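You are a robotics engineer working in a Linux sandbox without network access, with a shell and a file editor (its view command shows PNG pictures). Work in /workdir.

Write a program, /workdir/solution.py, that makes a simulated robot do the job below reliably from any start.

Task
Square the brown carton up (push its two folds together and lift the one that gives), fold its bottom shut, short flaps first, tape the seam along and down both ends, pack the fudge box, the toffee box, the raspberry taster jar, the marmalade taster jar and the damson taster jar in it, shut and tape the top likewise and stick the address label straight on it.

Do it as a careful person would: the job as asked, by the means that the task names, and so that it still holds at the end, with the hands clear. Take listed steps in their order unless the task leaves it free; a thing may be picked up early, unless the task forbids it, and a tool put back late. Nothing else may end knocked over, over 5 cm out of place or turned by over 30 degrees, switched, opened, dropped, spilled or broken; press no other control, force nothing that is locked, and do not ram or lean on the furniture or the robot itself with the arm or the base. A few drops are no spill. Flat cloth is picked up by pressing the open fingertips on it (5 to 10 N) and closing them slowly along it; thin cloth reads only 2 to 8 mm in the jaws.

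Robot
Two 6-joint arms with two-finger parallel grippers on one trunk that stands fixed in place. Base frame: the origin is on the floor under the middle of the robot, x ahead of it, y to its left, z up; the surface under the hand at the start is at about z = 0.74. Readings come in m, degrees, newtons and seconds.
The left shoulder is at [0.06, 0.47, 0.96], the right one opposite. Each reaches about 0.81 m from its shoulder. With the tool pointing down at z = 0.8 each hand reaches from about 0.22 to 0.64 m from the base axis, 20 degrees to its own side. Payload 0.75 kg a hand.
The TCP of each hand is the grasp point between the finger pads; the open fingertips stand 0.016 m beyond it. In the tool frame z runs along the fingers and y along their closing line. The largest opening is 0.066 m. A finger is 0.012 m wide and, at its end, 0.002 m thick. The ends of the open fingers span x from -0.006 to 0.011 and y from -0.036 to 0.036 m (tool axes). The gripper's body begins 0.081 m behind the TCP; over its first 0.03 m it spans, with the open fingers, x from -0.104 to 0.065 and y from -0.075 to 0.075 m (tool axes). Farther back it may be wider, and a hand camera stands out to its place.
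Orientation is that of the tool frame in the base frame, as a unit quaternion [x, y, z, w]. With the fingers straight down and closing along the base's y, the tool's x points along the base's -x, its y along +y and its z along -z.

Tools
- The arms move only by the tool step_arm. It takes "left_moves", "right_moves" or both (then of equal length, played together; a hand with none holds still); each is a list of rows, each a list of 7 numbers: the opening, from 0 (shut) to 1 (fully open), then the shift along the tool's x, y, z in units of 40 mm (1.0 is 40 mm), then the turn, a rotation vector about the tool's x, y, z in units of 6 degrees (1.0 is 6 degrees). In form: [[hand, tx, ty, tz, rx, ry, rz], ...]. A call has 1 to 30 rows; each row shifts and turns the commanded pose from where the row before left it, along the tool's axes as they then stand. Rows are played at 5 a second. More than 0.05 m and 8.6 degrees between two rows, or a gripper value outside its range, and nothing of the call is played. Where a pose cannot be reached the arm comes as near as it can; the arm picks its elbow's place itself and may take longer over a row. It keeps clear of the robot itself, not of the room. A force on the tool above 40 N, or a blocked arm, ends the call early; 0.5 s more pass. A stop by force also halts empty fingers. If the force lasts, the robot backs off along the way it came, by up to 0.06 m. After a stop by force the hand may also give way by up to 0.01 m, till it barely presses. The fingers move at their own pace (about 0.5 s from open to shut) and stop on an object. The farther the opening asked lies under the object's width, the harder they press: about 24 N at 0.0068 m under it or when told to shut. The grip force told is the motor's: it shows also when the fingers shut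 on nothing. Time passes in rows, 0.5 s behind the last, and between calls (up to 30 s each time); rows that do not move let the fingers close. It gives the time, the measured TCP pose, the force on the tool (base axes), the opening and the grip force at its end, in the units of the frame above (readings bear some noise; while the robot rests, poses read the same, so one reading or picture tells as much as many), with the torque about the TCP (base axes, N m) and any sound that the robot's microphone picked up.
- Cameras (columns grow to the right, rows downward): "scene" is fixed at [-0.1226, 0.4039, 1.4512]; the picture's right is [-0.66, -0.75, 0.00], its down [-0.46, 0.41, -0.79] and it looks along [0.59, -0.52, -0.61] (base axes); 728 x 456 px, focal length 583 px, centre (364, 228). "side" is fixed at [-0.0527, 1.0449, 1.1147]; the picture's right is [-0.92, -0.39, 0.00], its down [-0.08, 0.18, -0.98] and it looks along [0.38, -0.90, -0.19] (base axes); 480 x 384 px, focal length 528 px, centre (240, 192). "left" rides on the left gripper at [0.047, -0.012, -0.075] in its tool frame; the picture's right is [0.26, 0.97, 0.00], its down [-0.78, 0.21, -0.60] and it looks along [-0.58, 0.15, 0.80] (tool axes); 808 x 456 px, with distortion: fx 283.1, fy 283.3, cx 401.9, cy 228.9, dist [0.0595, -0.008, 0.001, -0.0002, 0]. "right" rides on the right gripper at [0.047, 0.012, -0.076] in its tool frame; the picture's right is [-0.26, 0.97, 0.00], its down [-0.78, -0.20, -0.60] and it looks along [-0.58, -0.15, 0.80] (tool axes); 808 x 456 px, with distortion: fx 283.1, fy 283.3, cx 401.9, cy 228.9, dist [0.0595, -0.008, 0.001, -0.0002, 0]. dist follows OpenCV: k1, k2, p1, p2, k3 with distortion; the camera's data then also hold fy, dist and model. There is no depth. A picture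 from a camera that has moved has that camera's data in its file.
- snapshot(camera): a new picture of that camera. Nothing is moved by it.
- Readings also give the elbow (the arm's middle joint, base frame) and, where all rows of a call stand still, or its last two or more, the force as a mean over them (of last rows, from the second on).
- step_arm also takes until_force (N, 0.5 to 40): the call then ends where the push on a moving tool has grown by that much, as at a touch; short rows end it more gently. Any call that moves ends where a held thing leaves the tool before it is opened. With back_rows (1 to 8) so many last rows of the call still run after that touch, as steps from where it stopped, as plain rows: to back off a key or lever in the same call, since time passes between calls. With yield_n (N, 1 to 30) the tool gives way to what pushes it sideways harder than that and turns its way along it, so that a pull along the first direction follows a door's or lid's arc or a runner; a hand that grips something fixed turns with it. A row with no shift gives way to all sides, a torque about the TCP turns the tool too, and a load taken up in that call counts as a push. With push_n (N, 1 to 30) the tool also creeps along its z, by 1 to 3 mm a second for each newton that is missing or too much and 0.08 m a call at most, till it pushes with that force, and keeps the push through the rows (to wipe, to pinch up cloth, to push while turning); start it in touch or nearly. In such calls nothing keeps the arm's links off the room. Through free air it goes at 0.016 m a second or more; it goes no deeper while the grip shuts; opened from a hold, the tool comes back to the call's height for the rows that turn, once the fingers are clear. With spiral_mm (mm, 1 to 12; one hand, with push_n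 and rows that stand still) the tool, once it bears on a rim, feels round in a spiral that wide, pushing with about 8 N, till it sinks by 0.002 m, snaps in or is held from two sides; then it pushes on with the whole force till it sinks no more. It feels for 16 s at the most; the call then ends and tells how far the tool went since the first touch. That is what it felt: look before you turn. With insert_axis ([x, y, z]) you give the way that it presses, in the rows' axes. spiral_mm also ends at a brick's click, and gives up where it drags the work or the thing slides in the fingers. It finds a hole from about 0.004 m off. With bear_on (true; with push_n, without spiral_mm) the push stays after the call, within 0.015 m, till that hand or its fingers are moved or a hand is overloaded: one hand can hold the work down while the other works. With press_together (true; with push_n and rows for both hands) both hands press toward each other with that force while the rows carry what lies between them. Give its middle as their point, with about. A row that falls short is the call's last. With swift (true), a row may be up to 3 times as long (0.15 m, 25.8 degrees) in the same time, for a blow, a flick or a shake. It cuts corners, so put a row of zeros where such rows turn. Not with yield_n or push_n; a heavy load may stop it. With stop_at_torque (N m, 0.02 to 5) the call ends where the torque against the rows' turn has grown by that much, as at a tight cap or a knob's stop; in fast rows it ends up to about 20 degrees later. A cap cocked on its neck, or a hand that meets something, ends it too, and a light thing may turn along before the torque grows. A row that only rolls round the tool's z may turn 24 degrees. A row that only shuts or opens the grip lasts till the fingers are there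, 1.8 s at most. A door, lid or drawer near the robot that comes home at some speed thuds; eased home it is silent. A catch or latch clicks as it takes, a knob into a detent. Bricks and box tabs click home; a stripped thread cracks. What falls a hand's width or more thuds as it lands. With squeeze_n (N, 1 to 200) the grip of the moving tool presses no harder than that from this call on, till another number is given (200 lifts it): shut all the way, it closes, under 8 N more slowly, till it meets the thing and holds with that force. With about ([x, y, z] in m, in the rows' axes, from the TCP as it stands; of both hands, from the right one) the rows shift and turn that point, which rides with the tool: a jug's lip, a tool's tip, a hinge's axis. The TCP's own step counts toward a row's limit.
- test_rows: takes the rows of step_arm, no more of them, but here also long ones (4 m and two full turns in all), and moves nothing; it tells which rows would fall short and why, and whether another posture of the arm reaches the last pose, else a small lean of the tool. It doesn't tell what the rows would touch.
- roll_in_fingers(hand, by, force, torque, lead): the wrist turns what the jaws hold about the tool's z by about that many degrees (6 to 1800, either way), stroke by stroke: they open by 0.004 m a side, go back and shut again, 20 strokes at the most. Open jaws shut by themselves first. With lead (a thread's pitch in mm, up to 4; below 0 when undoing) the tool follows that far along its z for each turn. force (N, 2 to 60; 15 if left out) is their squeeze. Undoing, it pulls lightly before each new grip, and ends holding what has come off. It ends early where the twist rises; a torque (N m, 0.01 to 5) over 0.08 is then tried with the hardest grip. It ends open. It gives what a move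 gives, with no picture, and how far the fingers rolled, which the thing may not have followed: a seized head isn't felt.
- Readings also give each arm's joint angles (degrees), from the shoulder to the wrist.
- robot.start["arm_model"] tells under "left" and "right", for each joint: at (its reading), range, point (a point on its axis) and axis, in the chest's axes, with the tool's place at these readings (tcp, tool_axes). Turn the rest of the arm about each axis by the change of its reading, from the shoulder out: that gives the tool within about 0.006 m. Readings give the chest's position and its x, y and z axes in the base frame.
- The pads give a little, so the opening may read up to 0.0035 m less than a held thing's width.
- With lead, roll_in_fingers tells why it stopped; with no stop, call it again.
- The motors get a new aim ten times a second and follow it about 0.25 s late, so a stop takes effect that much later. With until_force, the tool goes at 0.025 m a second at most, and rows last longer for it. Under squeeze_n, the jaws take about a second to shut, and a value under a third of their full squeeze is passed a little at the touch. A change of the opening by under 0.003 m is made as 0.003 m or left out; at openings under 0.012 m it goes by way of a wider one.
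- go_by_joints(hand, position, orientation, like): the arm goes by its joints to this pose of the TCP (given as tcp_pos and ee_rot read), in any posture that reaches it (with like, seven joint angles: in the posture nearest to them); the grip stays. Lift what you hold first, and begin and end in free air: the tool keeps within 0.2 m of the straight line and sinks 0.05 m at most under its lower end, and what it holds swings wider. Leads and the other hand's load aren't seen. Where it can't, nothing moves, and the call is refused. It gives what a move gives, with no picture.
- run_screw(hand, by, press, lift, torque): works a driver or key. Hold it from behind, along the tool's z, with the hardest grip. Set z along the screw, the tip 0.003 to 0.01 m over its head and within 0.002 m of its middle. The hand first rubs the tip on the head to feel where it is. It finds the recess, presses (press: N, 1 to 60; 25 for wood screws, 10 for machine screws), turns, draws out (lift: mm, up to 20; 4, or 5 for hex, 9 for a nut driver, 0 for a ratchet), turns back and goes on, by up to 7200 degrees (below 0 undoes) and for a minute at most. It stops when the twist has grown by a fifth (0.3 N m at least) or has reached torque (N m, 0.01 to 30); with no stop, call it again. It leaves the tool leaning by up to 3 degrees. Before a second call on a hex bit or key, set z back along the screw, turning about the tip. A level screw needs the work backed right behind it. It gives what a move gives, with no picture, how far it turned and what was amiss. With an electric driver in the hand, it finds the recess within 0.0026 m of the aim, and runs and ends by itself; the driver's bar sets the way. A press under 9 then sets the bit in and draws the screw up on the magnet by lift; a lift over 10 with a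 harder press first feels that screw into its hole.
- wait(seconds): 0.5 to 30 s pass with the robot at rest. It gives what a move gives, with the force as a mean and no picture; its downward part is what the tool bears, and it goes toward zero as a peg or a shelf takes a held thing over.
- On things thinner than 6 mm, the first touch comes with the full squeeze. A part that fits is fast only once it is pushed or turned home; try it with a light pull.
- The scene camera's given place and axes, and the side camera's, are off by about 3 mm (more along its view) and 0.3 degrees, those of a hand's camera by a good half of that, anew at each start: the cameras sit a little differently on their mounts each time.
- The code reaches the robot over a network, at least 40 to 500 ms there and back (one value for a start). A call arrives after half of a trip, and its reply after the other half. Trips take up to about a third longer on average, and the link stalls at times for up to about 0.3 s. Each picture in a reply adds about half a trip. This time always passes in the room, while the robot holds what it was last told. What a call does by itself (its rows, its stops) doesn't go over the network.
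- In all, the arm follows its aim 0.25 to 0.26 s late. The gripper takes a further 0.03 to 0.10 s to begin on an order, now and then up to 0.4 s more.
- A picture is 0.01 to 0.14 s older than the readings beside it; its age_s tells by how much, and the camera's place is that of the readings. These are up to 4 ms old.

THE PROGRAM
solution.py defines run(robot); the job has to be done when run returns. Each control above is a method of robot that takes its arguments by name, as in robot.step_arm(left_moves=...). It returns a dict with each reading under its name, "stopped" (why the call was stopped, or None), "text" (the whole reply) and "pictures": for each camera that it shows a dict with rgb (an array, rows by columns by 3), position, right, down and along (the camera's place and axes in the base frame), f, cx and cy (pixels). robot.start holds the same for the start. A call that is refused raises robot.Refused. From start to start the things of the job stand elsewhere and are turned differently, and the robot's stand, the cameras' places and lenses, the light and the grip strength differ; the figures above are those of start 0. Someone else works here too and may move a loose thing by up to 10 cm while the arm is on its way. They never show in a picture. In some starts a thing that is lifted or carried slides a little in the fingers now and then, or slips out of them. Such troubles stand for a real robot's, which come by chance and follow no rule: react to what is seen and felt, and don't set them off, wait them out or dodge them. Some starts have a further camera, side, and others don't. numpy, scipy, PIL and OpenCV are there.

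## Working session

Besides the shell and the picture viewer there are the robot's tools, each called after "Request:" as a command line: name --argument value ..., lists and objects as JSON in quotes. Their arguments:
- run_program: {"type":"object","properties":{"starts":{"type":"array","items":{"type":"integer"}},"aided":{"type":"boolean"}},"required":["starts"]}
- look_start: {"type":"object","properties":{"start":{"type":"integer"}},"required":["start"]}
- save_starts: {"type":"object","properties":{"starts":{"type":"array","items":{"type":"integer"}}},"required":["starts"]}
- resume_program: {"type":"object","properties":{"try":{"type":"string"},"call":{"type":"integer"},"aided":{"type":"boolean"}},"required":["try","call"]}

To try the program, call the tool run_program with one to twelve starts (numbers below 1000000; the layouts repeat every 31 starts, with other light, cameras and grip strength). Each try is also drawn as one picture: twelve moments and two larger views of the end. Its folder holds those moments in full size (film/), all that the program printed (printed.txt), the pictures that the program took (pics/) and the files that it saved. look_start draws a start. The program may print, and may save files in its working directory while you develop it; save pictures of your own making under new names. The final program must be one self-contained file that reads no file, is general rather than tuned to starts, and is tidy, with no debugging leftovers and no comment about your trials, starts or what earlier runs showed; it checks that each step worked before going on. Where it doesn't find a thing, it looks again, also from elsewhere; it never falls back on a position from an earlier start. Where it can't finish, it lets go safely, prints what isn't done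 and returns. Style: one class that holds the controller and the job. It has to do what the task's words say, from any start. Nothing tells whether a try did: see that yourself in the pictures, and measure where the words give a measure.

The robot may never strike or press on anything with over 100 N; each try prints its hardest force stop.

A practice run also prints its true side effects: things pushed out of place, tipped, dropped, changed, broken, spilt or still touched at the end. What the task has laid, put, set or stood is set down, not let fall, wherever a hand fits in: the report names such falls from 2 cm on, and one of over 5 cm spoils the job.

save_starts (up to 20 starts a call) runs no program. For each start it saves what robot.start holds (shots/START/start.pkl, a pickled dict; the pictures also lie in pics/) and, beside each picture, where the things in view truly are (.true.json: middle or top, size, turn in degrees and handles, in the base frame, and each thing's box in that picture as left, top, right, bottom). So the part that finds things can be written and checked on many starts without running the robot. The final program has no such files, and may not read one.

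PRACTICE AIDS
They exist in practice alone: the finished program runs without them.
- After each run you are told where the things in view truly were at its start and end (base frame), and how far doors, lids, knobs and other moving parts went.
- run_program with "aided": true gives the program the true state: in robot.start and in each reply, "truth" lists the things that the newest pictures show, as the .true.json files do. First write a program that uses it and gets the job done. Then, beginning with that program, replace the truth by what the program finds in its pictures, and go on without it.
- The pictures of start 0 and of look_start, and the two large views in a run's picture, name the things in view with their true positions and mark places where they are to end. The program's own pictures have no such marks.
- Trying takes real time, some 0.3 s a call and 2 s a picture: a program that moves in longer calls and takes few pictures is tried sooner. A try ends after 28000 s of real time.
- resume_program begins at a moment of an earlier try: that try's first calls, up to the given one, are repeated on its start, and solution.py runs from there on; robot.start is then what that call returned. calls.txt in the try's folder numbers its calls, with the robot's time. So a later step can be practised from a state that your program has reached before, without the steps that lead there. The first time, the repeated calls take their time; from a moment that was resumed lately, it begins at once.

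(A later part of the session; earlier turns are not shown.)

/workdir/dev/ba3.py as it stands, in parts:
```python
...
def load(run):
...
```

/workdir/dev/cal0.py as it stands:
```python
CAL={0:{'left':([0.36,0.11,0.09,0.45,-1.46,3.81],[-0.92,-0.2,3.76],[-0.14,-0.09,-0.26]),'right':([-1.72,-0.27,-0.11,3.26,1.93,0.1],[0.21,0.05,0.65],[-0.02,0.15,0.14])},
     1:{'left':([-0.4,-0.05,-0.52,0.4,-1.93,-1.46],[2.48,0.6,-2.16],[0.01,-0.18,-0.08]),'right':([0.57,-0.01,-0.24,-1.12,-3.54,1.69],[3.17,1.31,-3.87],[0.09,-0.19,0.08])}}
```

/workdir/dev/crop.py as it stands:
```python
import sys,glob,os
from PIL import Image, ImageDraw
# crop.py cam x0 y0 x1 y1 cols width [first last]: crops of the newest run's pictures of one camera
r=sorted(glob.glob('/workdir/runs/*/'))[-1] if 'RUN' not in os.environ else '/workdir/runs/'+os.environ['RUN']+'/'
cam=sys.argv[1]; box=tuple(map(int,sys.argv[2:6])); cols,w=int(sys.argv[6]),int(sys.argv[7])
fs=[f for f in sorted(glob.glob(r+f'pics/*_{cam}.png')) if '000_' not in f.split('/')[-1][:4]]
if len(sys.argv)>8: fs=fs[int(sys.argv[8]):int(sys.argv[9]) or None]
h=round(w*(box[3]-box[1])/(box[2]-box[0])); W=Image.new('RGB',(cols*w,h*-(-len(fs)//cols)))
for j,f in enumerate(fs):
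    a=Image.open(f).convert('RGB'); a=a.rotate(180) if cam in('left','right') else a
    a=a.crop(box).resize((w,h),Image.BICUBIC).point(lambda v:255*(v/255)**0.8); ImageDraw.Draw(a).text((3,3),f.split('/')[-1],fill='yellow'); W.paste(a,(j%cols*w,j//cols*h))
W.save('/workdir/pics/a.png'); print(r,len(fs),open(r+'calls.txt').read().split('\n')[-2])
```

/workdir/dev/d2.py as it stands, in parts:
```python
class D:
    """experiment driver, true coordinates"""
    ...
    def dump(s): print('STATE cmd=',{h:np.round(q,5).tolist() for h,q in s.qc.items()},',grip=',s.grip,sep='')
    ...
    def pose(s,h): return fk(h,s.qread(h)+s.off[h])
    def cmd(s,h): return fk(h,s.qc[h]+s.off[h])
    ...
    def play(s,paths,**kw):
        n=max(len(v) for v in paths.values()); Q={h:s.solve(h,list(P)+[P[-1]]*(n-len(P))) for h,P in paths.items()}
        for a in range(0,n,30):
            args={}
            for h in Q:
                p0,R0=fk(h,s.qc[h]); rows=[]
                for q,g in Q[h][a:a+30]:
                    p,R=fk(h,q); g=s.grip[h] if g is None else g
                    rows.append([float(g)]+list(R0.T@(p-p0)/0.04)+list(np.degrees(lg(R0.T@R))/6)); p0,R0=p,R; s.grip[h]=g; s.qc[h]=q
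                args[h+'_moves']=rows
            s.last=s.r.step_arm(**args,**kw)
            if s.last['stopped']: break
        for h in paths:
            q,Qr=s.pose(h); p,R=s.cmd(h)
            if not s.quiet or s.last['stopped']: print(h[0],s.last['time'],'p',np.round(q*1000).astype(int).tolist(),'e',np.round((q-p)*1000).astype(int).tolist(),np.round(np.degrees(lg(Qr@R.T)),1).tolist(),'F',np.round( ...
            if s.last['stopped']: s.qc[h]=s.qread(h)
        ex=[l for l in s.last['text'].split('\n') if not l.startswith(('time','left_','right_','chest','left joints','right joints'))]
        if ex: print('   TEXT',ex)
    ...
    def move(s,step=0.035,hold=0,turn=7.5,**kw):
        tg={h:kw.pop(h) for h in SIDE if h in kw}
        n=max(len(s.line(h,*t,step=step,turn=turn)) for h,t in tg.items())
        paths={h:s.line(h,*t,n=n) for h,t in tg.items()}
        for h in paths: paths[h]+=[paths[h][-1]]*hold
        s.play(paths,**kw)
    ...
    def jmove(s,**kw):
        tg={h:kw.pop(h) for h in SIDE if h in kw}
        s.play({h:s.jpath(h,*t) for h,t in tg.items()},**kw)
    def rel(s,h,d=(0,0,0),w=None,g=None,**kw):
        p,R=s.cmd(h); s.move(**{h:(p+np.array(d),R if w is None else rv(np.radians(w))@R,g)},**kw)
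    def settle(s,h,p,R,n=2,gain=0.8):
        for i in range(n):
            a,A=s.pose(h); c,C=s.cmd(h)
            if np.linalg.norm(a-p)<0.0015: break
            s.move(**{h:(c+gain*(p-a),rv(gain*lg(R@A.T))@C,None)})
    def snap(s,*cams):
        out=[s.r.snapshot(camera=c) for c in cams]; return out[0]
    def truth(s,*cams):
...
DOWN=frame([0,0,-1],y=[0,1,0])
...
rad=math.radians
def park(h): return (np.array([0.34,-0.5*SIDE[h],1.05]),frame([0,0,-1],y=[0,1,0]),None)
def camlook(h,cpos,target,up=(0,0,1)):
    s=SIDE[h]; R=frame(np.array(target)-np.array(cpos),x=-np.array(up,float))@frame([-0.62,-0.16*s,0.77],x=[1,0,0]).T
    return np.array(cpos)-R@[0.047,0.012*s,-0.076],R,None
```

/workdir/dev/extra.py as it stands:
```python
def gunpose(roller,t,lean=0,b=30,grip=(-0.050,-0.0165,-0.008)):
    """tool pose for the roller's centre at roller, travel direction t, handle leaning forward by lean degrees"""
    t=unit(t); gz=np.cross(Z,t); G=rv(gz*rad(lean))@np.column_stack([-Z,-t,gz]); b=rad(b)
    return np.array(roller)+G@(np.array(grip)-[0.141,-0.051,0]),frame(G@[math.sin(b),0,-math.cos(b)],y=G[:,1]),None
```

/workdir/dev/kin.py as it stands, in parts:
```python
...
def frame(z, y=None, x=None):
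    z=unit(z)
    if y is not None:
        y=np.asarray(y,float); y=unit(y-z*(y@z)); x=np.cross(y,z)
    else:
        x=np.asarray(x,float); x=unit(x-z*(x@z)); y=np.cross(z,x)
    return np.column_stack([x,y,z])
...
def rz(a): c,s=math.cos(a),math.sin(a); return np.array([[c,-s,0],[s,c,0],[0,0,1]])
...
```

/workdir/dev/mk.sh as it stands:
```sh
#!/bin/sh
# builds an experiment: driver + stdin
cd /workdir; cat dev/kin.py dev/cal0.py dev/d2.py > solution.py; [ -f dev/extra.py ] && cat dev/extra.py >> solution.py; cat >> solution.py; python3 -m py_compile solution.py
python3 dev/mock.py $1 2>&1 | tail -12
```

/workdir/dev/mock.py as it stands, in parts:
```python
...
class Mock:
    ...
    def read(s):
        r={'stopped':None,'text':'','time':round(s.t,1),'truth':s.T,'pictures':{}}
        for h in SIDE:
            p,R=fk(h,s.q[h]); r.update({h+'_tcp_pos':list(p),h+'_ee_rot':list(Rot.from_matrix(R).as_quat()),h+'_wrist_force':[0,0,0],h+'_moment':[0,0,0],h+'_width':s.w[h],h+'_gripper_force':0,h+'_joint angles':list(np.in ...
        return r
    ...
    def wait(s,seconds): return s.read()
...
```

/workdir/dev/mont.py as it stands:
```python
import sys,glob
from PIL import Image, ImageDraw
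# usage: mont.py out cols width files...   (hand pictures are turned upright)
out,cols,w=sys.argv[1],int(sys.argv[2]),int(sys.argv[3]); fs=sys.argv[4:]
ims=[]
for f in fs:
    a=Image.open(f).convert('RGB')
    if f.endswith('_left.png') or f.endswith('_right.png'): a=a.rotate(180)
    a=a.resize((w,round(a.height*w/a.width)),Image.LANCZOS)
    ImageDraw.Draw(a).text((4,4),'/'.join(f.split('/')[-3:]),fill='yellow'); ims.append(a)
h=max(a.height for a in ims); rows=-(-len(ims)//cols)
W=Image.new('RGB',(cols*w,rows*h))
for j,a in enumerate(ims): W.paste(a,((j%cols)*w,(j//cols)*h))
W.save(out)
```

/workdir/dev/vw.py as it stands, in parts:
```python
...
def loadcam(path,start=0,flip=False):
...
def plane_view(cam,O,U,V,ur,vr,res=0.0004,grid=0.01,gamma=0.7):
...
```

View /workdir/pics/a.png

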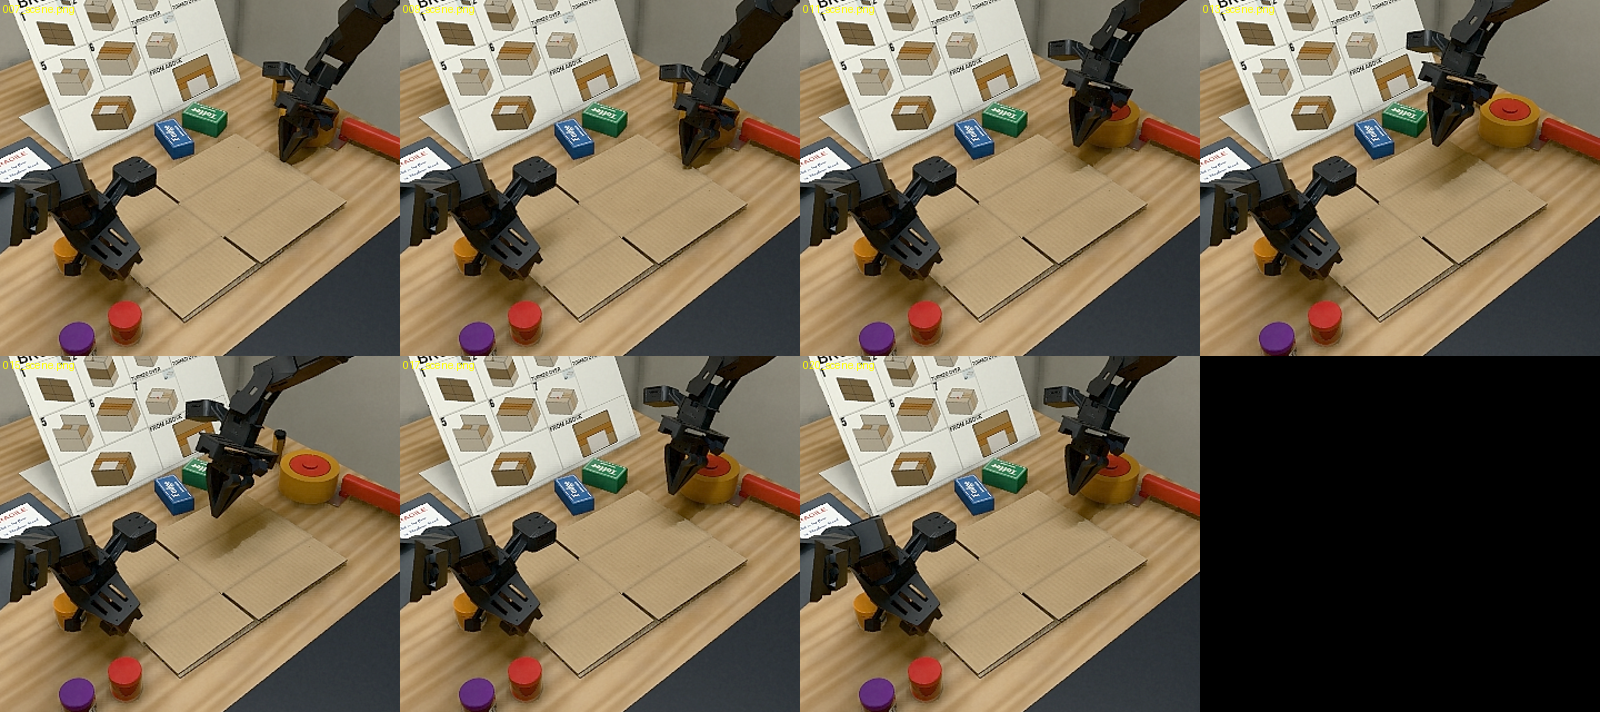

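```bash
cd /workdir; python3 - <<'EOF'
s=open('dev/d2.py').read()
s=s.replace("'left joints','right joints'))]","'left joints','right joints','stop'))]").replace("s.last['stopped'] or '')","(s.last['stopped'] or '')[:90])")
open('dev/d2.py','w').write(s)
EOF
dev/mk.sh <<'EOF'
def run(robot):
    d=D(robot); d.quiet=True; out=[]
    d.jmove(left=park('left'))
    p=np.array([0.42,-0.16,0.90])
    for yaw,g in ((0,1),(90,1),(90,0)):
        d.move(right=(p,rz(rad(yaw))@DOWN,g))
        if yaw==0: d.jmove(left=camlook('left',[0.42,0.14,0.98],[0.42,-0.16,1.03]))
        d.snap('left'); out.append([x.tolist() for x in d.pose('right')])
    d.snap('scene','side')
    json.dump(out,open('poses.json','w'))
EOF
```

```text
mock ok
```

Request:
run_program --starts '[0]'

```text
start 0: the program ran to its end; ended at 15 s after 10 calls; force stops 0; side effects: none; picture: runs/011_start0/film.png
truly, at the start (base frame, m): brown carton middle [0.42, -0.065, 0.742], turned -90.0 degrees; fudge box middle [0.609, -0.219, 0.754], turned -16.0 degrees; brown carton inside top [0.375, -0.065, 0.818], turned -90.0 degrees; toffee box middle [0.613, -0.3, 0.757], turned 19.0 degrees; raspberry taster jar middle [0.332, 0.106, 0.761], turned 81.0 degrees; marmalade taster jar middle [0.483, 0.091, 0.761], turned -70.0 degrees; damson taster jar middle [0.345, 0.172, 0.761], turned -23.0 degrees; address label middle [0.63, 0.07, 0.815], turned -90.0 degrees; brown carton back bottom flap middle [0.331, -0.215, 0.751], turned to 0.0 degrees (shut 90.0, open 0.0); brown carton back wall middle [0.42, -0.215, 0.751], turned to 178.0 degrees (shut 90.0, open 0.0); brown carton left bottom flap middle [0.335, -0.035, 0.748], turned to 0.0 degrees (shut 90.0, open 0.0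); brown carton back top flap middle [0.509, -0.215, 0.751], turned to 0.0 degrees (shut 90.0, open 0.0); brown carton front bottom flap middle [0.331, -0.065, 0.742], turned to 0.0 degrees (shut 90.0, open 0.0); brown carton left wall middle [0.42, -0.035, 0.748], turned to 2.0 degrees (shut 90.0, open 0.0); brown carton front top flap middle [0.509, -0.065, 0.742], turned to 0.0 degrees (shut 90.0, open 0.0); brown carton left top flap middle [0.505, -0.035, 0.748], turned to 0.0 degrees (shut 90.0, open 0.0)
truly, at the end (base frame, m): brown carton middle [0.42, -0.065, 0.742], turned -90.0 degrees; fudge box middle [0.609, -0.219, 0.754], turned -16.0 degrees; brown carton inside top [0.375, -0.065, 0.818], turned -90.0 degrees; toffee box middle [0.613, -0.3, 0.757], turned 19.0 degrees; raspberry taster jar middle [0.332, 0.106, 0.761], turned 81.0 degrees; marmalade taster jar middle [0.483, 0.091, 0.761], turned -70.0 degrees; damson taster jar middle [0.345, 0.172, 0.761], turned -23.0 degrees; address label middle [0.63, 0.07, 0.815], turned -90.0 degrees; brown carton back wall middle [0.42, -0.215, 0.751], turned to 178.0 degrees (shut 90.0, open 0.0); brown carton back top flap middle [0.509, -0.215, 0.751], turned to 0.0 degrees (shut 90.0, open 0.0); brown carton back bottom flap middle [0.331, -0.215, 0.751], turned to 0.0 degrees (shut 90.0, open 0.0); brown carton left wall middle [0.42, -0.035, 0.748], turned to 2.0 degrees (shut 90.0, open 0.0); brown carton front top flap middle [0.509, -0.065, 0.742], turned to 0.0 degrees (shut 90.0, open 0.0); brown carton front bottom flap middle [0.331, -0.065, 0.742], turned to 0.0 degrees (shut 90.0, open 0.0); brown carton left top flap middle [0.505, -0.035, 0.748], turned to 0.0 degrees (shut 90.0, open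 0.0); brown carton left bottom flap middle [0.335, -0.035, 0.748], turned to 0.0 degrees (shut 90.0, open 0.0)
truly, parts that move: brown carton back bottom flap turns from 90 (shut) to 0 (open) degrees: 0 at the start, 0 to 0 on the way, 0 at the end; brown carton back wall turns from 90 (shut) to 0 (open) degrees: 178 at the start, 178 to 178 on the way, 178 at the end; brown carton left bottom flap turns from 90 (shut) to 0 (open) degrees: 0 at the start, 0 to 0 on the way, 0 at the end; brown carton back top flap turns from 90 (shut) to 0 (open) degrees: 0 at the start, 0 to 0 on the way, 0 at the end; brown carton front bottom flap turns from 90 (shut) to 0 (open) degrees: 0 at the start, 0 to 0 on the way, 0 at the end; brown carton left wall turns from 90 (shut) to 0 (open) degrees: 2 at the start, 2 to 2 on the way, 2 at the end; brown carton front top flap turns from 90 (shut) to 0 (open) degrees: 0 at the start, 0 to 0 on the way, 0 at the end; brown carton left top flap turns from 90 (shut) to 0 (open) degrees: 0 at the start, 0 to 0 on the way, 0 at the end
```

```bash
cd /workdir; cat > /tmp/t.py <<'EOF'
import sys,glob; sys.path.insert(0,'dev')
from vw import *
r=sorted(glob.glob('runs/*/'))[-1]; P=json.load(open(r+'poses.json')); fs=sorted(glob.glob(r+'pics/*_left.png'))[1:]
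ims=[]
for k,(f,(p,R)) in enumerate(zip(fs,P)):
    c=loadcam(f[:-4]); R=np.array(R)
    ims.append(plane_view(c,p,R[:,0] if k==0 else R[:,1],-R[:,2],(-0.12,0.10) if k==0 else (-0.1,0.1),(-0.03,0.26),0.00038,gamma=0.45))
cv2.imwrite('pics/a.png',np.hstack(ims))
EOF
python3 /tmp/t.py
```

```text
(no output)
```

View /workdir/pics/a.png

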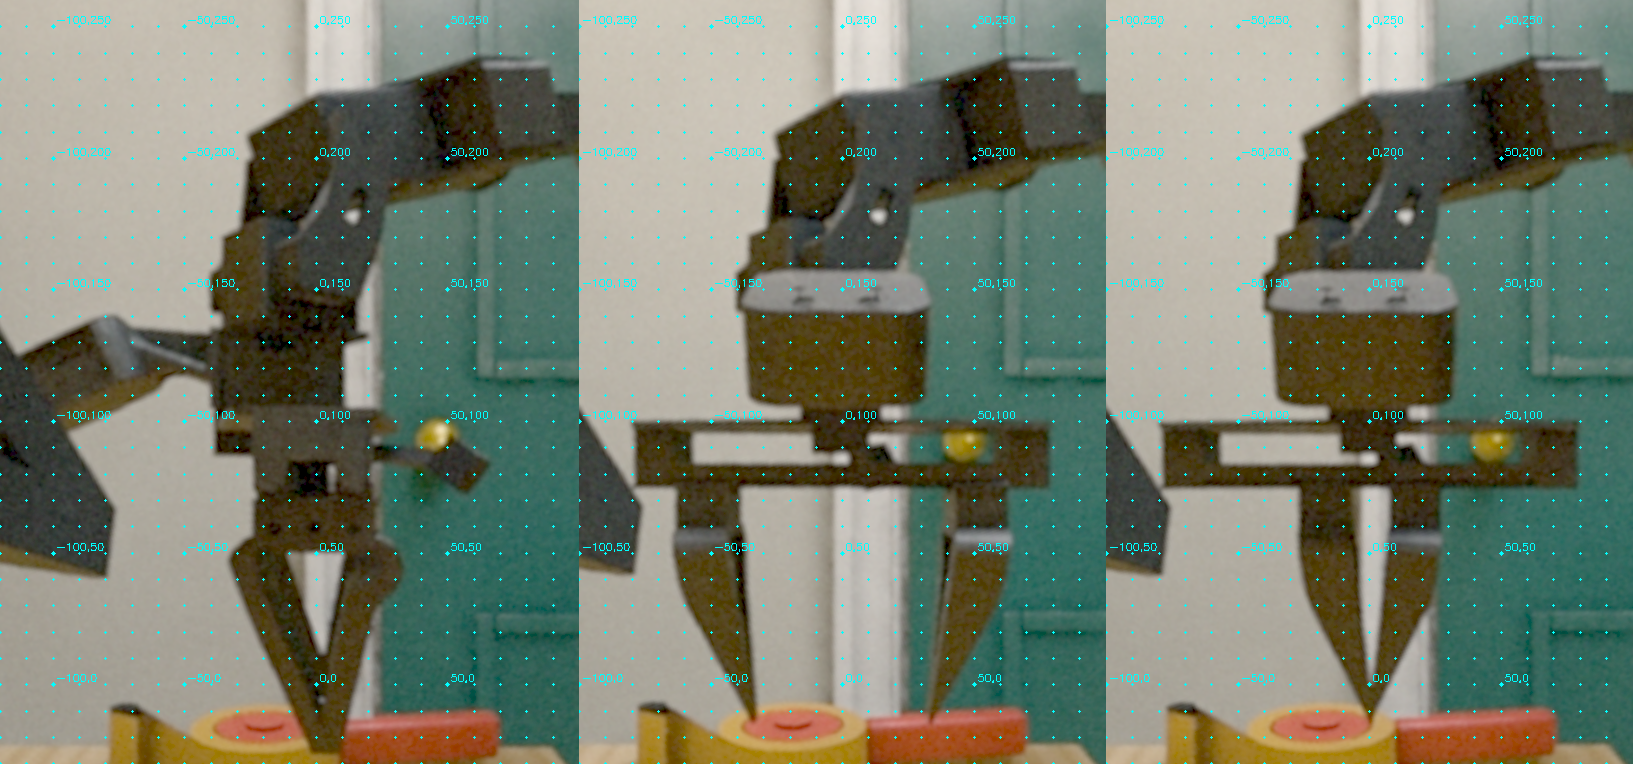

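```bash
cd /workdir
dev/mk.sh <<'EOF'
def run(robot):
    d=D(robot)
    f=rad(20); RL=frame([0,-math.sin(f),-math.cos(f)],x=[0,1,0]); tipL=np.array([0.011,0,0.016])
    L=lambda y,z:(np.array([0.415,y,z])-RL@tipL,RL,0.5)
    def Rr(y,z,f=15):
        f=rad(f); RR=frame([0,math.sin(f),-math.cos(f)],x=[-1,0,0])
        return (np.array([0.415,y,z])-RR@[0.003,-0.034,0.016],RR,1)
    d.jmove(left=L(0.068,0.82),right=Rr(-0.332,0.82))
    d.move(left=L(0.068,0.738),right=Rr(-0.332,0.738),step=0.012,hold=1)
    d.move(left=L(0.056,0.738),right=Rr(-0.305,0.738),step=0.005,hold=1)
    d.truth()
    yh=-0.166
    for a0,a1 in ((0,15),(15,45),(45,90),(90,110)):
        d.play({'right':[Rr(yh-0.137*math.cos(rad(a)),0.738+0.137*math.sin(rad(a)),15+min(a,60)/3) for a in np.arange(a0+3,a1+1,3)]})
        d.truth()
    d.dump()
    d.play({'right':[Rr(yh-0.150*math.cos(rad(a)),0.738+0.137*math.sin(rad(a)),35) for a in np.arange(107,50,-4)]})
    d.truth(); robot.wait(seconds=10); d.truth('scene','side')
EOF
```

```text
mock ok
```

Request:
run_program --starts '[0]' --aided true

```text
start 0: the program crashed; ended at 20 s after 13 calls; force stops 0; side effects: jam carton left is still touched; jam carton right is still touched; jam carton back is still touched; picture: runs/012_start0/film.png
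truly, at the start (base frame, m): brown carton middle [0.42, -0.065, 0.742], turned -90.0 degrees; fudge box middle [0.609, -0.219, 0.754], turned -16.0 degrees; brown carton inside top [0.375, -0.065, 0.818], turned -90.0 degrees; toffee box middle [0.613, -0.3, 0.757], turned 19.0 degrees; raspberry taster jar middle [0.332, 0.106, 0.761], turned 81.0 degrees; marmalade taster jar middle [0.483, 0.091, 0.761], turned -70.0 degrees; damson taster jar middle [0.345, 0.172, 0.761], turned -23.0 degrees; address label middle [0.63, 0.07, 0.815], turned -90.0 degrees; brown carton back bottom flap middle [0.331, -0.215, 0.751], turned to 0.0 degrees (shut 90.0, open 0.0); brown carton back wall middle [0.42, -0.215, 0.751], turned to 178.0 degrees (shut 90.0, open 0.0); brown carton left bottom flap middle [0.335, -0.035, 0.748], turned to 0.0 degrees (shut 90.0, open 0.0); brown carton back top flap middle [0.509, -0.215, 0.751], turned to 0.0 degrees (shut 90.0, open 0.0); brown carton front bottom flap middle [0.331, -0.065, 0.742], turned to 0.0 degrees (shut 90.0, open 0.0); brown carton left wall middle [0.42, -0.035, 0.748], turned to 2.0 degrees (shut 90.0, open 0.0); brown carton front top flap middle [0.509, -0.065, 0.742], turned to 0.0 degrees (shut 90.0, open 0.0); brown carton left top flap middle [0.505, -0.035, 0.748], turned to 0.0 degrees (shut 90.0, open 0.0)
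truly, at the end (base frame, m): brown carton middle [0.44, -0.031, 0.802], turned -82.0 degrees; fudge box middle [0.609, -0.219, 0.754], turned -16.0 degrees; brown carton inside top [0.39, 0.007, 0.865], turned -82.0 degrees; toffee box middle [0.613, -0.3, 0.757], turned 19.0 degrees; raspberry taster jar middle [0.332, 0.106, 0.761], turned 81.0 degrees; marmalade taster jar middle [0.483, 0.091, 0.761], turned -70.0 degrees; damson taster jar middle [0.345, 0.172, 0.761], turned -23.0 degrees; address label middle [0.63, 0.07, 0.815], turned -90.0 degrees; brown carton back wall middle [0.456, -0.147, 0.897], turned to 177.9 degrees (shut 90.0, open 0.0); brown carton left wall middle [0.436, -0.003, 0.79], turned to 2.1 degrees (shut 90.0, open 0.0); brown carton back top flap middle [0.544, -0.135, 0.896], turned to 0.0 degrees (shut 90.0, open 0.0); brown carton back bottom flap middle [0.368, -0.159, 0.897], turned to 0.0 degrees (shut 90.0, open 0.0); brown carton left bottom flap middle [0.352, -0.014, 0.79], turned to 0.0 degrees (shut 90.0, open 0.0); brown carton left top flap middle [0.52, 0.009, 0.79], turned to 0.0 degrees (shut 90.0, open 0.0); brown carton front bottom flap middle [0.352, -0.043, 0.802], turned to 0.0 degrees (shut 90.0, open 0.0); brown carton front top flap middle [0.528, -0.019, 0.802], turned to 0.0 degrees (shut 90.0, open 0.0)
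truly, parts that move: brown carton back bottom flap turns from 90 (shut) to 0 (open) degrees: 0 at the start, 0 to 0 on the way, 0 at the end; brown carton back wall turns from 90 (shut) to 0 (open) degrees: 178 at the start, 177.9 to 178 on the way, 177.9 at the end; brown carton left bottom flap turns from 90 (shut) to 0 (open) degrees: 0 at the start, 0 to 0 on the way, 0 at the end; brown carton back top flap turns from 90 (shut) to 0 (open) degrees: 0 at the start, 0 to 0 on the way, 0 at the end; brown carton front bottom flap turns from 90 (shut) to 0 (open) degrees: 0 at the start, 0 to 0 on the way, 0 at the end; brown carton left wall turns from 90 (shut) to 0 (open) degrees: 2 at the start, 2 to 2.1 on the way, 2.1 at the end; brown carton front top flap turns from 90 (shut) to 0 (open) degrees: 0 at the start, 0 to 0 on the way, 0 at the end; brown carton left top flap turns from 90 (shut) to 0 (open) degrees: 0 at the start, 0 to 0 on the way, 0 at the end
 0.0659 
l 5.7 p [415, 61, 762] e [0, -3, 5] [-0.0, -0.2, -0.1] F [-2, 2, 5] M [0.24, 0.26, -0.14] w 0.0329 
r 5.7 p [420, -302, 766] e [2, 1, 4] [0.6, -0.2, 0.1] F [1, 0, 8] M [-0.22, 0.34, 0.15] w 0.0659 
l 7.8 p [417, 51, 759] e [2, 0, 2] [-0.2, -0.2, -0.0] F [-8, 7, 2] M [-0.19, -0.22, 0.13] w 0.0329 
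r 7.8 p [424, -299, 766] e [6, -22, 4] [-0.1, 0.8, -3.8] F [-14, -16, 18] M [-0.78, 0.16, -0.31] w 0.0659 
TRUTH bbf=0 btf=0 bw=178 fbf=0 lbf=0 ltf=0 lw=2 | carton [0.42, -0.065, 0.742] y-90.0 t0 | gun [0.429, -0.451, 0.769] y10.0 t0 
r 9.8 p [421, -281, 792] e [3, -9, -8] [-0.4, 0.5, -0.6] F [8, -2, -8] M [-0.24, -0.4, 0.02] w 0.0659 
TRUTH bbf=0 btf=0 bw=178 fbf=0 ftf=0 lbf=0 ltf=0 lw=2 | carton [0.423, -0.052, 0.749] y-91.0 t4 
r 12.8 p [420, -253, 856] e [2, -11, -9] [-0.5, 0.8, -1.1] F [3, -1, -7] M [-0.07, -0.35, -0.06] w 0.0659 
TRUTH bbf=0 btf=0 bw=178 fbf=0 ftf=0 lbf=0 ltf=0 lw=2 | carton [0.424, -0.047, 0.774] y-91.0 t17 
r 16.7 p [435, -174, 912] e [17, -26, 4] [-0.2, -0.8, -2.1] F [-6, -16, 8] M [0.07, 0.44, 0.29] w 0.0659 
TRUTH bbf=0 btf=0 bw=178 fbf=0 ftf=0 lbf=0 ltf=0 lw=2 | carton [0.429, -0.035, 0.8] y-87.0 t34 
r 19.1 p [468, -167, 920] e [50, -62, 19] [-0.4, -4.4, -4.6] F [4, 2, 2] M [-0.03, -0.14, 0.04] w 0.0659 stopped in row 6 (right hand): the arm was blocked (hand on something outside); the comman
TRUTH bbf=0 btf=0 bw=178 fbf=0 ftf=0 lbf=0 ltf=0 lw=2 | carton [0.44, -0.031, 0.802] y-82.0 t35 
STATE cmd={'left': [0.77283, 0.80659, 1.4014, 0.37192, 0.7416, -1.11956], 'right': [0.48869, 0.36826, 1.67726, 0.61436, 0.79063, 0.11694]},grip={'left': 0.5, 'right': 1}
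Traceback (most recent call last):
  File "solution.py", line 160, in run
    d.play({'right':[Rr(yh-0.150*math.cos(rad(a)),0.738+0.137*math.sin(rad(a)),35) for a in np.arange(107,50,-4)]})
    ~~~~~~^^^^^^^^^^^^^^^^^^^^^^^^^^^^^^^^^^^^^^^^^^^^^^^^^^^^^^^^^^^^^^^^^^^^^^^^^^^^^^^^^^^^^^^^^^^^^^^^^^^^^^^^^
  File "solution.py", line 80, in play
    s.last=s.r.step_arm(**args,**kw)
           ~~~~~~~~~~~~^^^^^^^^^^^^^
Refused: row 1 steps farther than a row can; nothing moved
```

```bash
cd /workdir; python3 dev/crop.py scene 200 80 560 400 4 400
```

```text
/workdir/runs/012_start0/ 5 12 19.2 s snapshot
```

View /workdir/pics/a.png

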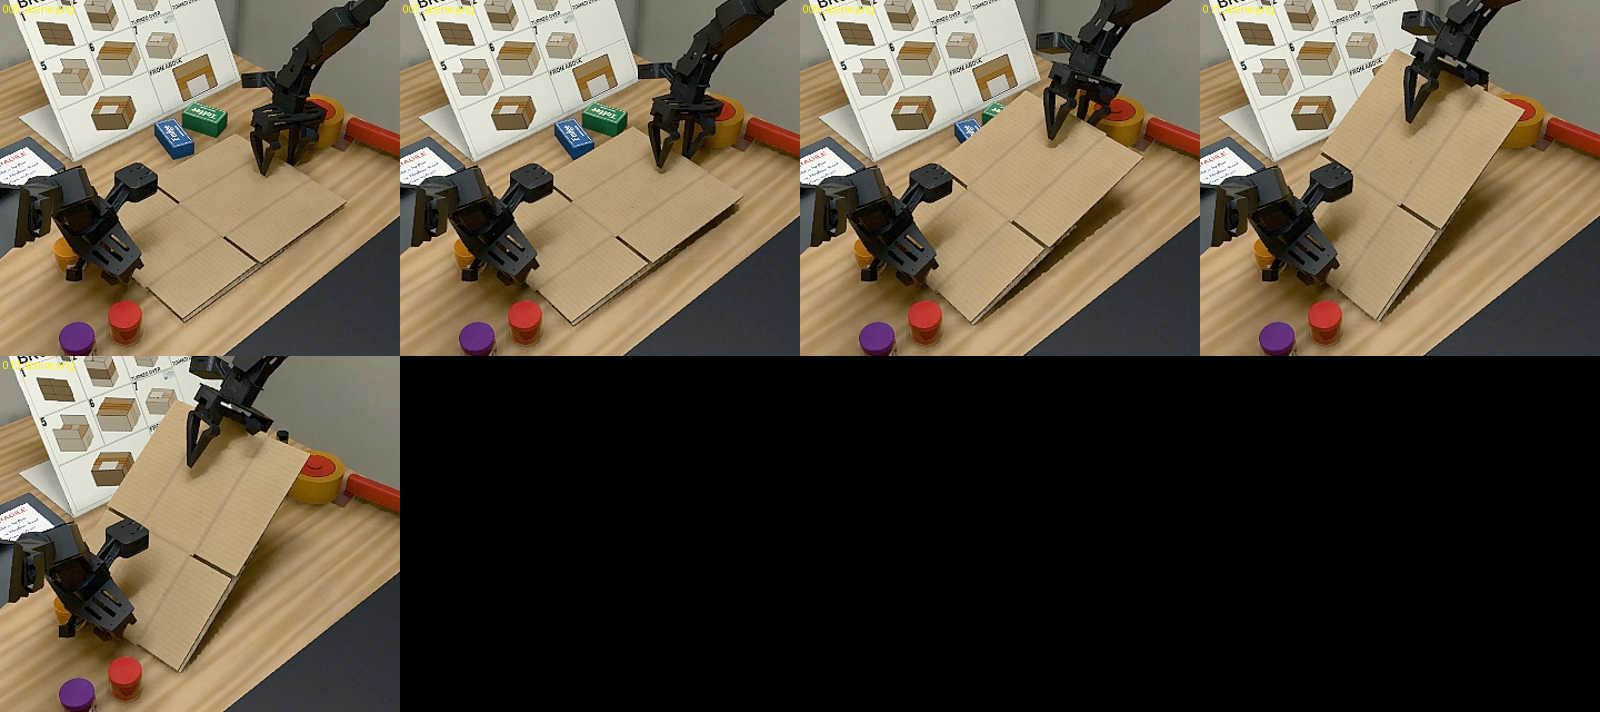

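```bash
cd /workdir; dev/mk.sh <<'EOF'
def run(robot):
    d=D(robot)
    f=rad(5); RL=frame([0,-math.sin(f),-math.cos(f)],x=[0,1,0]); tipL=np.array([-0.004,0,0.016])
    L=lambda y,z:(np.array([0.415,y,z])-RL@tipL,RL,0.5)
    def Rr(y,z,f=10):
        f=rad(f); RR=frame([0,math.sin(f),-math.cos(f)],x=[-1,0,0])
        return (np.array([0.415,y,z])-RR@[0.003,-0.034,0.016],RR,1)
    d.jmove(left=L(0.052,0.82),right=Rr(-0.332,0.82))
    d.move(left=L(0.052,0.744),right=Rr(-0.332,0.744),step=0.012,hold=1)
    d.settle('left',*L(0.052,0.743)[:2]); d.settle('right',*Rr(-0.332,0.743)[:2])
    d.snap('left','right'); d.dump()
    for i in range(4):
        (a,A),(b,B)=d.cmd('left'),d.cmd('right')
        d.move(left=(a-Y*0.010,A,None),right=(b+Y*0.012,B,None),step=0.004,hold=1)
        d.truth()
        if d.last['stopped']: break
    d.snap('left','right'); d.dump()
    for i in range(2):
        d.rel('right',[0,0,0.015],step=0.004,hold=1)
        d.truth()
EOF
```

```text
mock ok
```

Request:
run_program --starts '[0]' --aided true

```text
start 0: the program ran to its end; ended at 20 s after 20 calls; force stops 1, the hardest at 40 N; side effects: none; picture: runs/013_start0/film.png
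truly, at the start (base frame, m): brown carton middle [0.42, -0.065, 0.742], turned -90.0 degrees; fudge box middle [0.609, -0.219, 0.754], turned -16.0 degrees; brown carton inside top [0.375, -0.065, 0.818], turned -90.0 degrees; toffee box middle [0.613, -0.3, 0.757], turned 19.0 degrees; raspberry taster jar middle [0.332, 0.106, 0.761], turned 81.0 degrees; marmalade taster jar middle [0.483, 0.091, 0.761], turned -70.0 degrees; damson taster jar middle [0.345, 0.172, 0.761], turned -23.0 degrees; address label middle [0.63, 0.07, 0.815], turned -90.0 degrees; brown carton back bottom flap middle [0.331, -0.215, 0.751], turned to 0.0 degrees (shut 90.0, open 0.0); brown carton back wall middle [0.42, -0.215, 0.751], turned to 178.0 degrees (shut 90.0, open 0.0); brown carton left bottom flap middle [0.335, -0.035, 0.748], turned to 0.0 degrees (shut 90.0, open 0.0); brown carton back top flap middle [0.509, -0.215, 0.751], turned to 0.0 degrees (shut 90.0, open 0.0); brown carton front bottom flap middle [0.331, -0.065, 0.742], turned to 0.0 degrees (shut 90.0, open 0.0); brown carton left wall middle [0.42, -0.035, 0.748], turned to 2.0 degrees (shut 90.0, open 0.0); brown carton front top flap middle [0.509, -0.065, 0.742], turned to 0.0 degrees (shut 90.0, open 0.0); brown carton left top flap middle [0.505, -0.035, 0.748], turned to 0.0 degrees (shut 90.0, open 0.0)
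truly, at the end (base frame, m): brown carton middle [0.422, -0.056, 0.742], turned -90.0 degrees; fudge box middle [0.609, -0.219, 0.754], turned -16.0 degrees; brown carton inside top [0.378, -0.057, 0.818], turned -90.0 degrees; toffee box middle [0.613, -0.3, 0.757], turned 19.0 degrees; raspberry taster jar middle [0.332, 0.106, 0.761], turned 81.0 degrees; marmalade taster jar middle [0.483, 0.091, 0.761], turned -70.0 degrees; damson taster jar middle [0.345, 0.172, 0.761], turned -23.0 degrees; address label middle [0.63, 0.07, 0.815], turned -90.0 degrees; brown carton left wall middle [0.422, -0.026, 0.748], turned to 2.0 degrees (shut 90.0, open 0.0); brown carton back wall middle [0.423, -0.206, 0.751], turned to 178.0 degrees (shut 90.0, open 0.0); brown carton left top flap middle [0.507, -0.026, 0.748], turned to 0.0 degrees (shut 90.0, open 0.0); brown carton left bottom flap middle [0.338, -0.026, 0.748], turned to 0.0 degrees (shut 90.0, open 0.0); brown carton back bottom flap middle [0.334, -0.206, 0.751], turned to 0.0 degrees (shut 90.0, open 0.0); brown carton back top flap middle [0.511, -0.206, 0.751], turned to 0.0 degrees (shut 90.0, open 0.0); brown carton front top flap middle [0.511, -0.056, 0.742], turned to -0.0 degrees (shut 90.0, open 0.0); brown carton front bottom flap middle [0.334, -0.057, 0.742], turned to 0.0 degrees (shut 90.0, open 0.0)
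truly, parts that move: brown carton back bottom flap turns from 90 (shut) to 0 (open) degrees: 0 at the start, 0 to 0 on the way, 0 at the end; brown carton back wall turns from 90 (shut) to 0 (open) degrees: 178 at the start, 178 to 178 on the way, 178 at the end; brown carton left bottom flap turns from 90 (shut) to 0 (open) degrees: 0 at the start, 0 to 0 on the way, 0 at the end; brown carton back top flap turns from 90 (shut) to 0 (open) degrees: 0 at the start, 0 to 0 on the way, 0 at the end; brown carton front bottom flap turns from 90 (shut) to 0 (open) degrees: 0 at the start, 0 to 0 on the way, 0 at the end; brown carton left wall turns from 90 (shut) to 0 (open) degrees: 2 at the start, 2 to 2 on the way, 2 at the end; brown carton front top flap turns from 90 (shut) to 0 (open) degrees: 0 at the start, 0 to 0 on the way, -0 at the end; brown carton left top flap turns from 90 (shut) to 0 (open) degrees: 0 at the start, 0 to 0 on the way, 0 at the end
 55, 768] e [2, -2, 8] [-0.1, -0.6, 0.3] F [1, -1, 5] M [0.32, 0.2, -0.04] w 0.0329 
r 5.5 p [422, -300, 770] e [4, 1, 4] [0.3, -0.3, -0.0] F [1, 0, 6] M [-0.17, 0.29, 0.12] w 0.0659 
l 6.4 p [415, 56, 760] e [1, -3, 7] [-0.3, -0.6, 0.1] F [1, -3, 3] M [0.3, 0.17, -0.04] w 0.0329 
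l 7.3 p [415, 57, 758] e [1, -4, 7] [-0.4, -0.6, -0.1] F [2, -1, 3] M [0.08, 0.19, 0.03] w 0.0329 
r 8.2 p [419, -301, 767] e [4, 1, 5] [0.5, -0.5, -0.3] F [2, 1, 4] M [-0.16, 0.29, 0.14] w 0.0659 
r 9.3 p [418, -301, 764] e [3, 1, 4] [0.6, -0.3, -0.3] F [-1, -2, 4] M [0.02, 0.13, -0.07] w 0.0659 
STATE cmd={'left': [0.82871, 0.88964, 1.20614, 0.06799, 1.01515, -0.84415], 'right': [0.39234, 0.50632, 1.98236, 0.2156, 0.59208, 0.13887]},grip={'left': 0.5, 'right': 1}
l 11.3 p [418, 54, 757] e [5, 4, 5] [0.1, -0.3, 0.7] F [-10, 13, 7] M [-0.01, -0.11, 0.08] w 0.0329 
r 11.3 p [418, -298, 764] e [3, -8, 3] [0.2, -0.2, -1.1] F [-8, -8, 6] M [-0.11, -0.31, -0.14] w 0.0659 
TRUTH bbf=0 btf=0 bw=178 fbf=0 lbf=0 ltf=0 lw=2 | carton [0.42, -0.065, 0.743] y-90.0 t1 | gun [0.429, -0.451, 0.769] y10.0 t0 
l 13.1 p [423, 50, 756] e [9, 9, 5] [0.4, -0.2, 1.3] F [-13, 18, 9] M [-0.2, -0.17, 0.09] w 0.0326 
r 13.1 p [418, -283, 763] e [3, -5, 3] [0.2, -0.1, -0.6] F [-9, -7, 4] M [0.12, -0.31, -0.12] w 0.0659 
TRUTH bbf=0 btf=0 bw=178 fbf=0 lbf=0 ltf=0 lw=2 | carton [0.42, -0.056, 0.743] y-90.0 t0 | gun [0.429, -0.451, 0.769] y10.0 t0 
l 14.9 p [424, 49, 756] e [10, 18, 5] [1.9, 0.7, 1.3] F [4, -6, 3] M [-0.19, -0.13, 0.03] w 0.0318 stopped in row 4 (left hand): the force on the tool passed its limit at 40 N (the readings
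r 14.9 p [421, -283, 763] e [7, -17, 3] [-0.3, -0.3, -0.3] F [3, 1, 4] M [0.13, 0.35, 0.13] w 0.0659 stopped in row 4 (left hand): the force on the tool passed its limit at 40 N (the readings
TRUTH bbf=0 btf=0 bw=178 fbf=0 lbf=0 ltf=0 lw=2 | carton [0.422, -0.056, 0.743] y-90.0 t1 | gun [0.429, -0.451, 0.769] y10.0 t0 
STATE cmd={'left': [0.83427, 0.95819, 1.0472, 0.04712, 1.13621, -0.79936], 'right': [0.43459, 0.5236, 1.92859, 0.19199, 0.6161, 0.20944]},grip={'left': 0.5, 'right': 1}
r 18.1 p [419, -284, 771] e [-2, -1, -8] [-0.2, 0.6, 0.1] F [5, 2, -9] M [0.15, -0.27, -0.08] w 0.0659 
TRUTH bbf=0 btf=0 bw=178 fbf=0 ftf=-0 lbf=0 ltf=0 lw=2 | carton [0.422, -0.056, 0.742] y-90.0 t0 
r 20.1 p [417, -284, 785] e [-4, -1, -9] [-0.2, 0.9, 0.1] F [2, 1, -8] M [0.2, -0.24, -0.1] w 0.0659 
TRUTH bbf=0 btf=0 bw=178 fbf=0 ftf=-0 lbf=0 ltf=0 lw=2 | carton [0.422, -0.056, 0.742] y-90.0 t0
```

```bash
cd /workdir; r=runs/013_start0/pics; python3 dev/mont.py pics/a.png 2 700 $(ls $r/*left.png | tail -2) $(ls $r/*right.png | tail -2)
```

```text
(no output)
```

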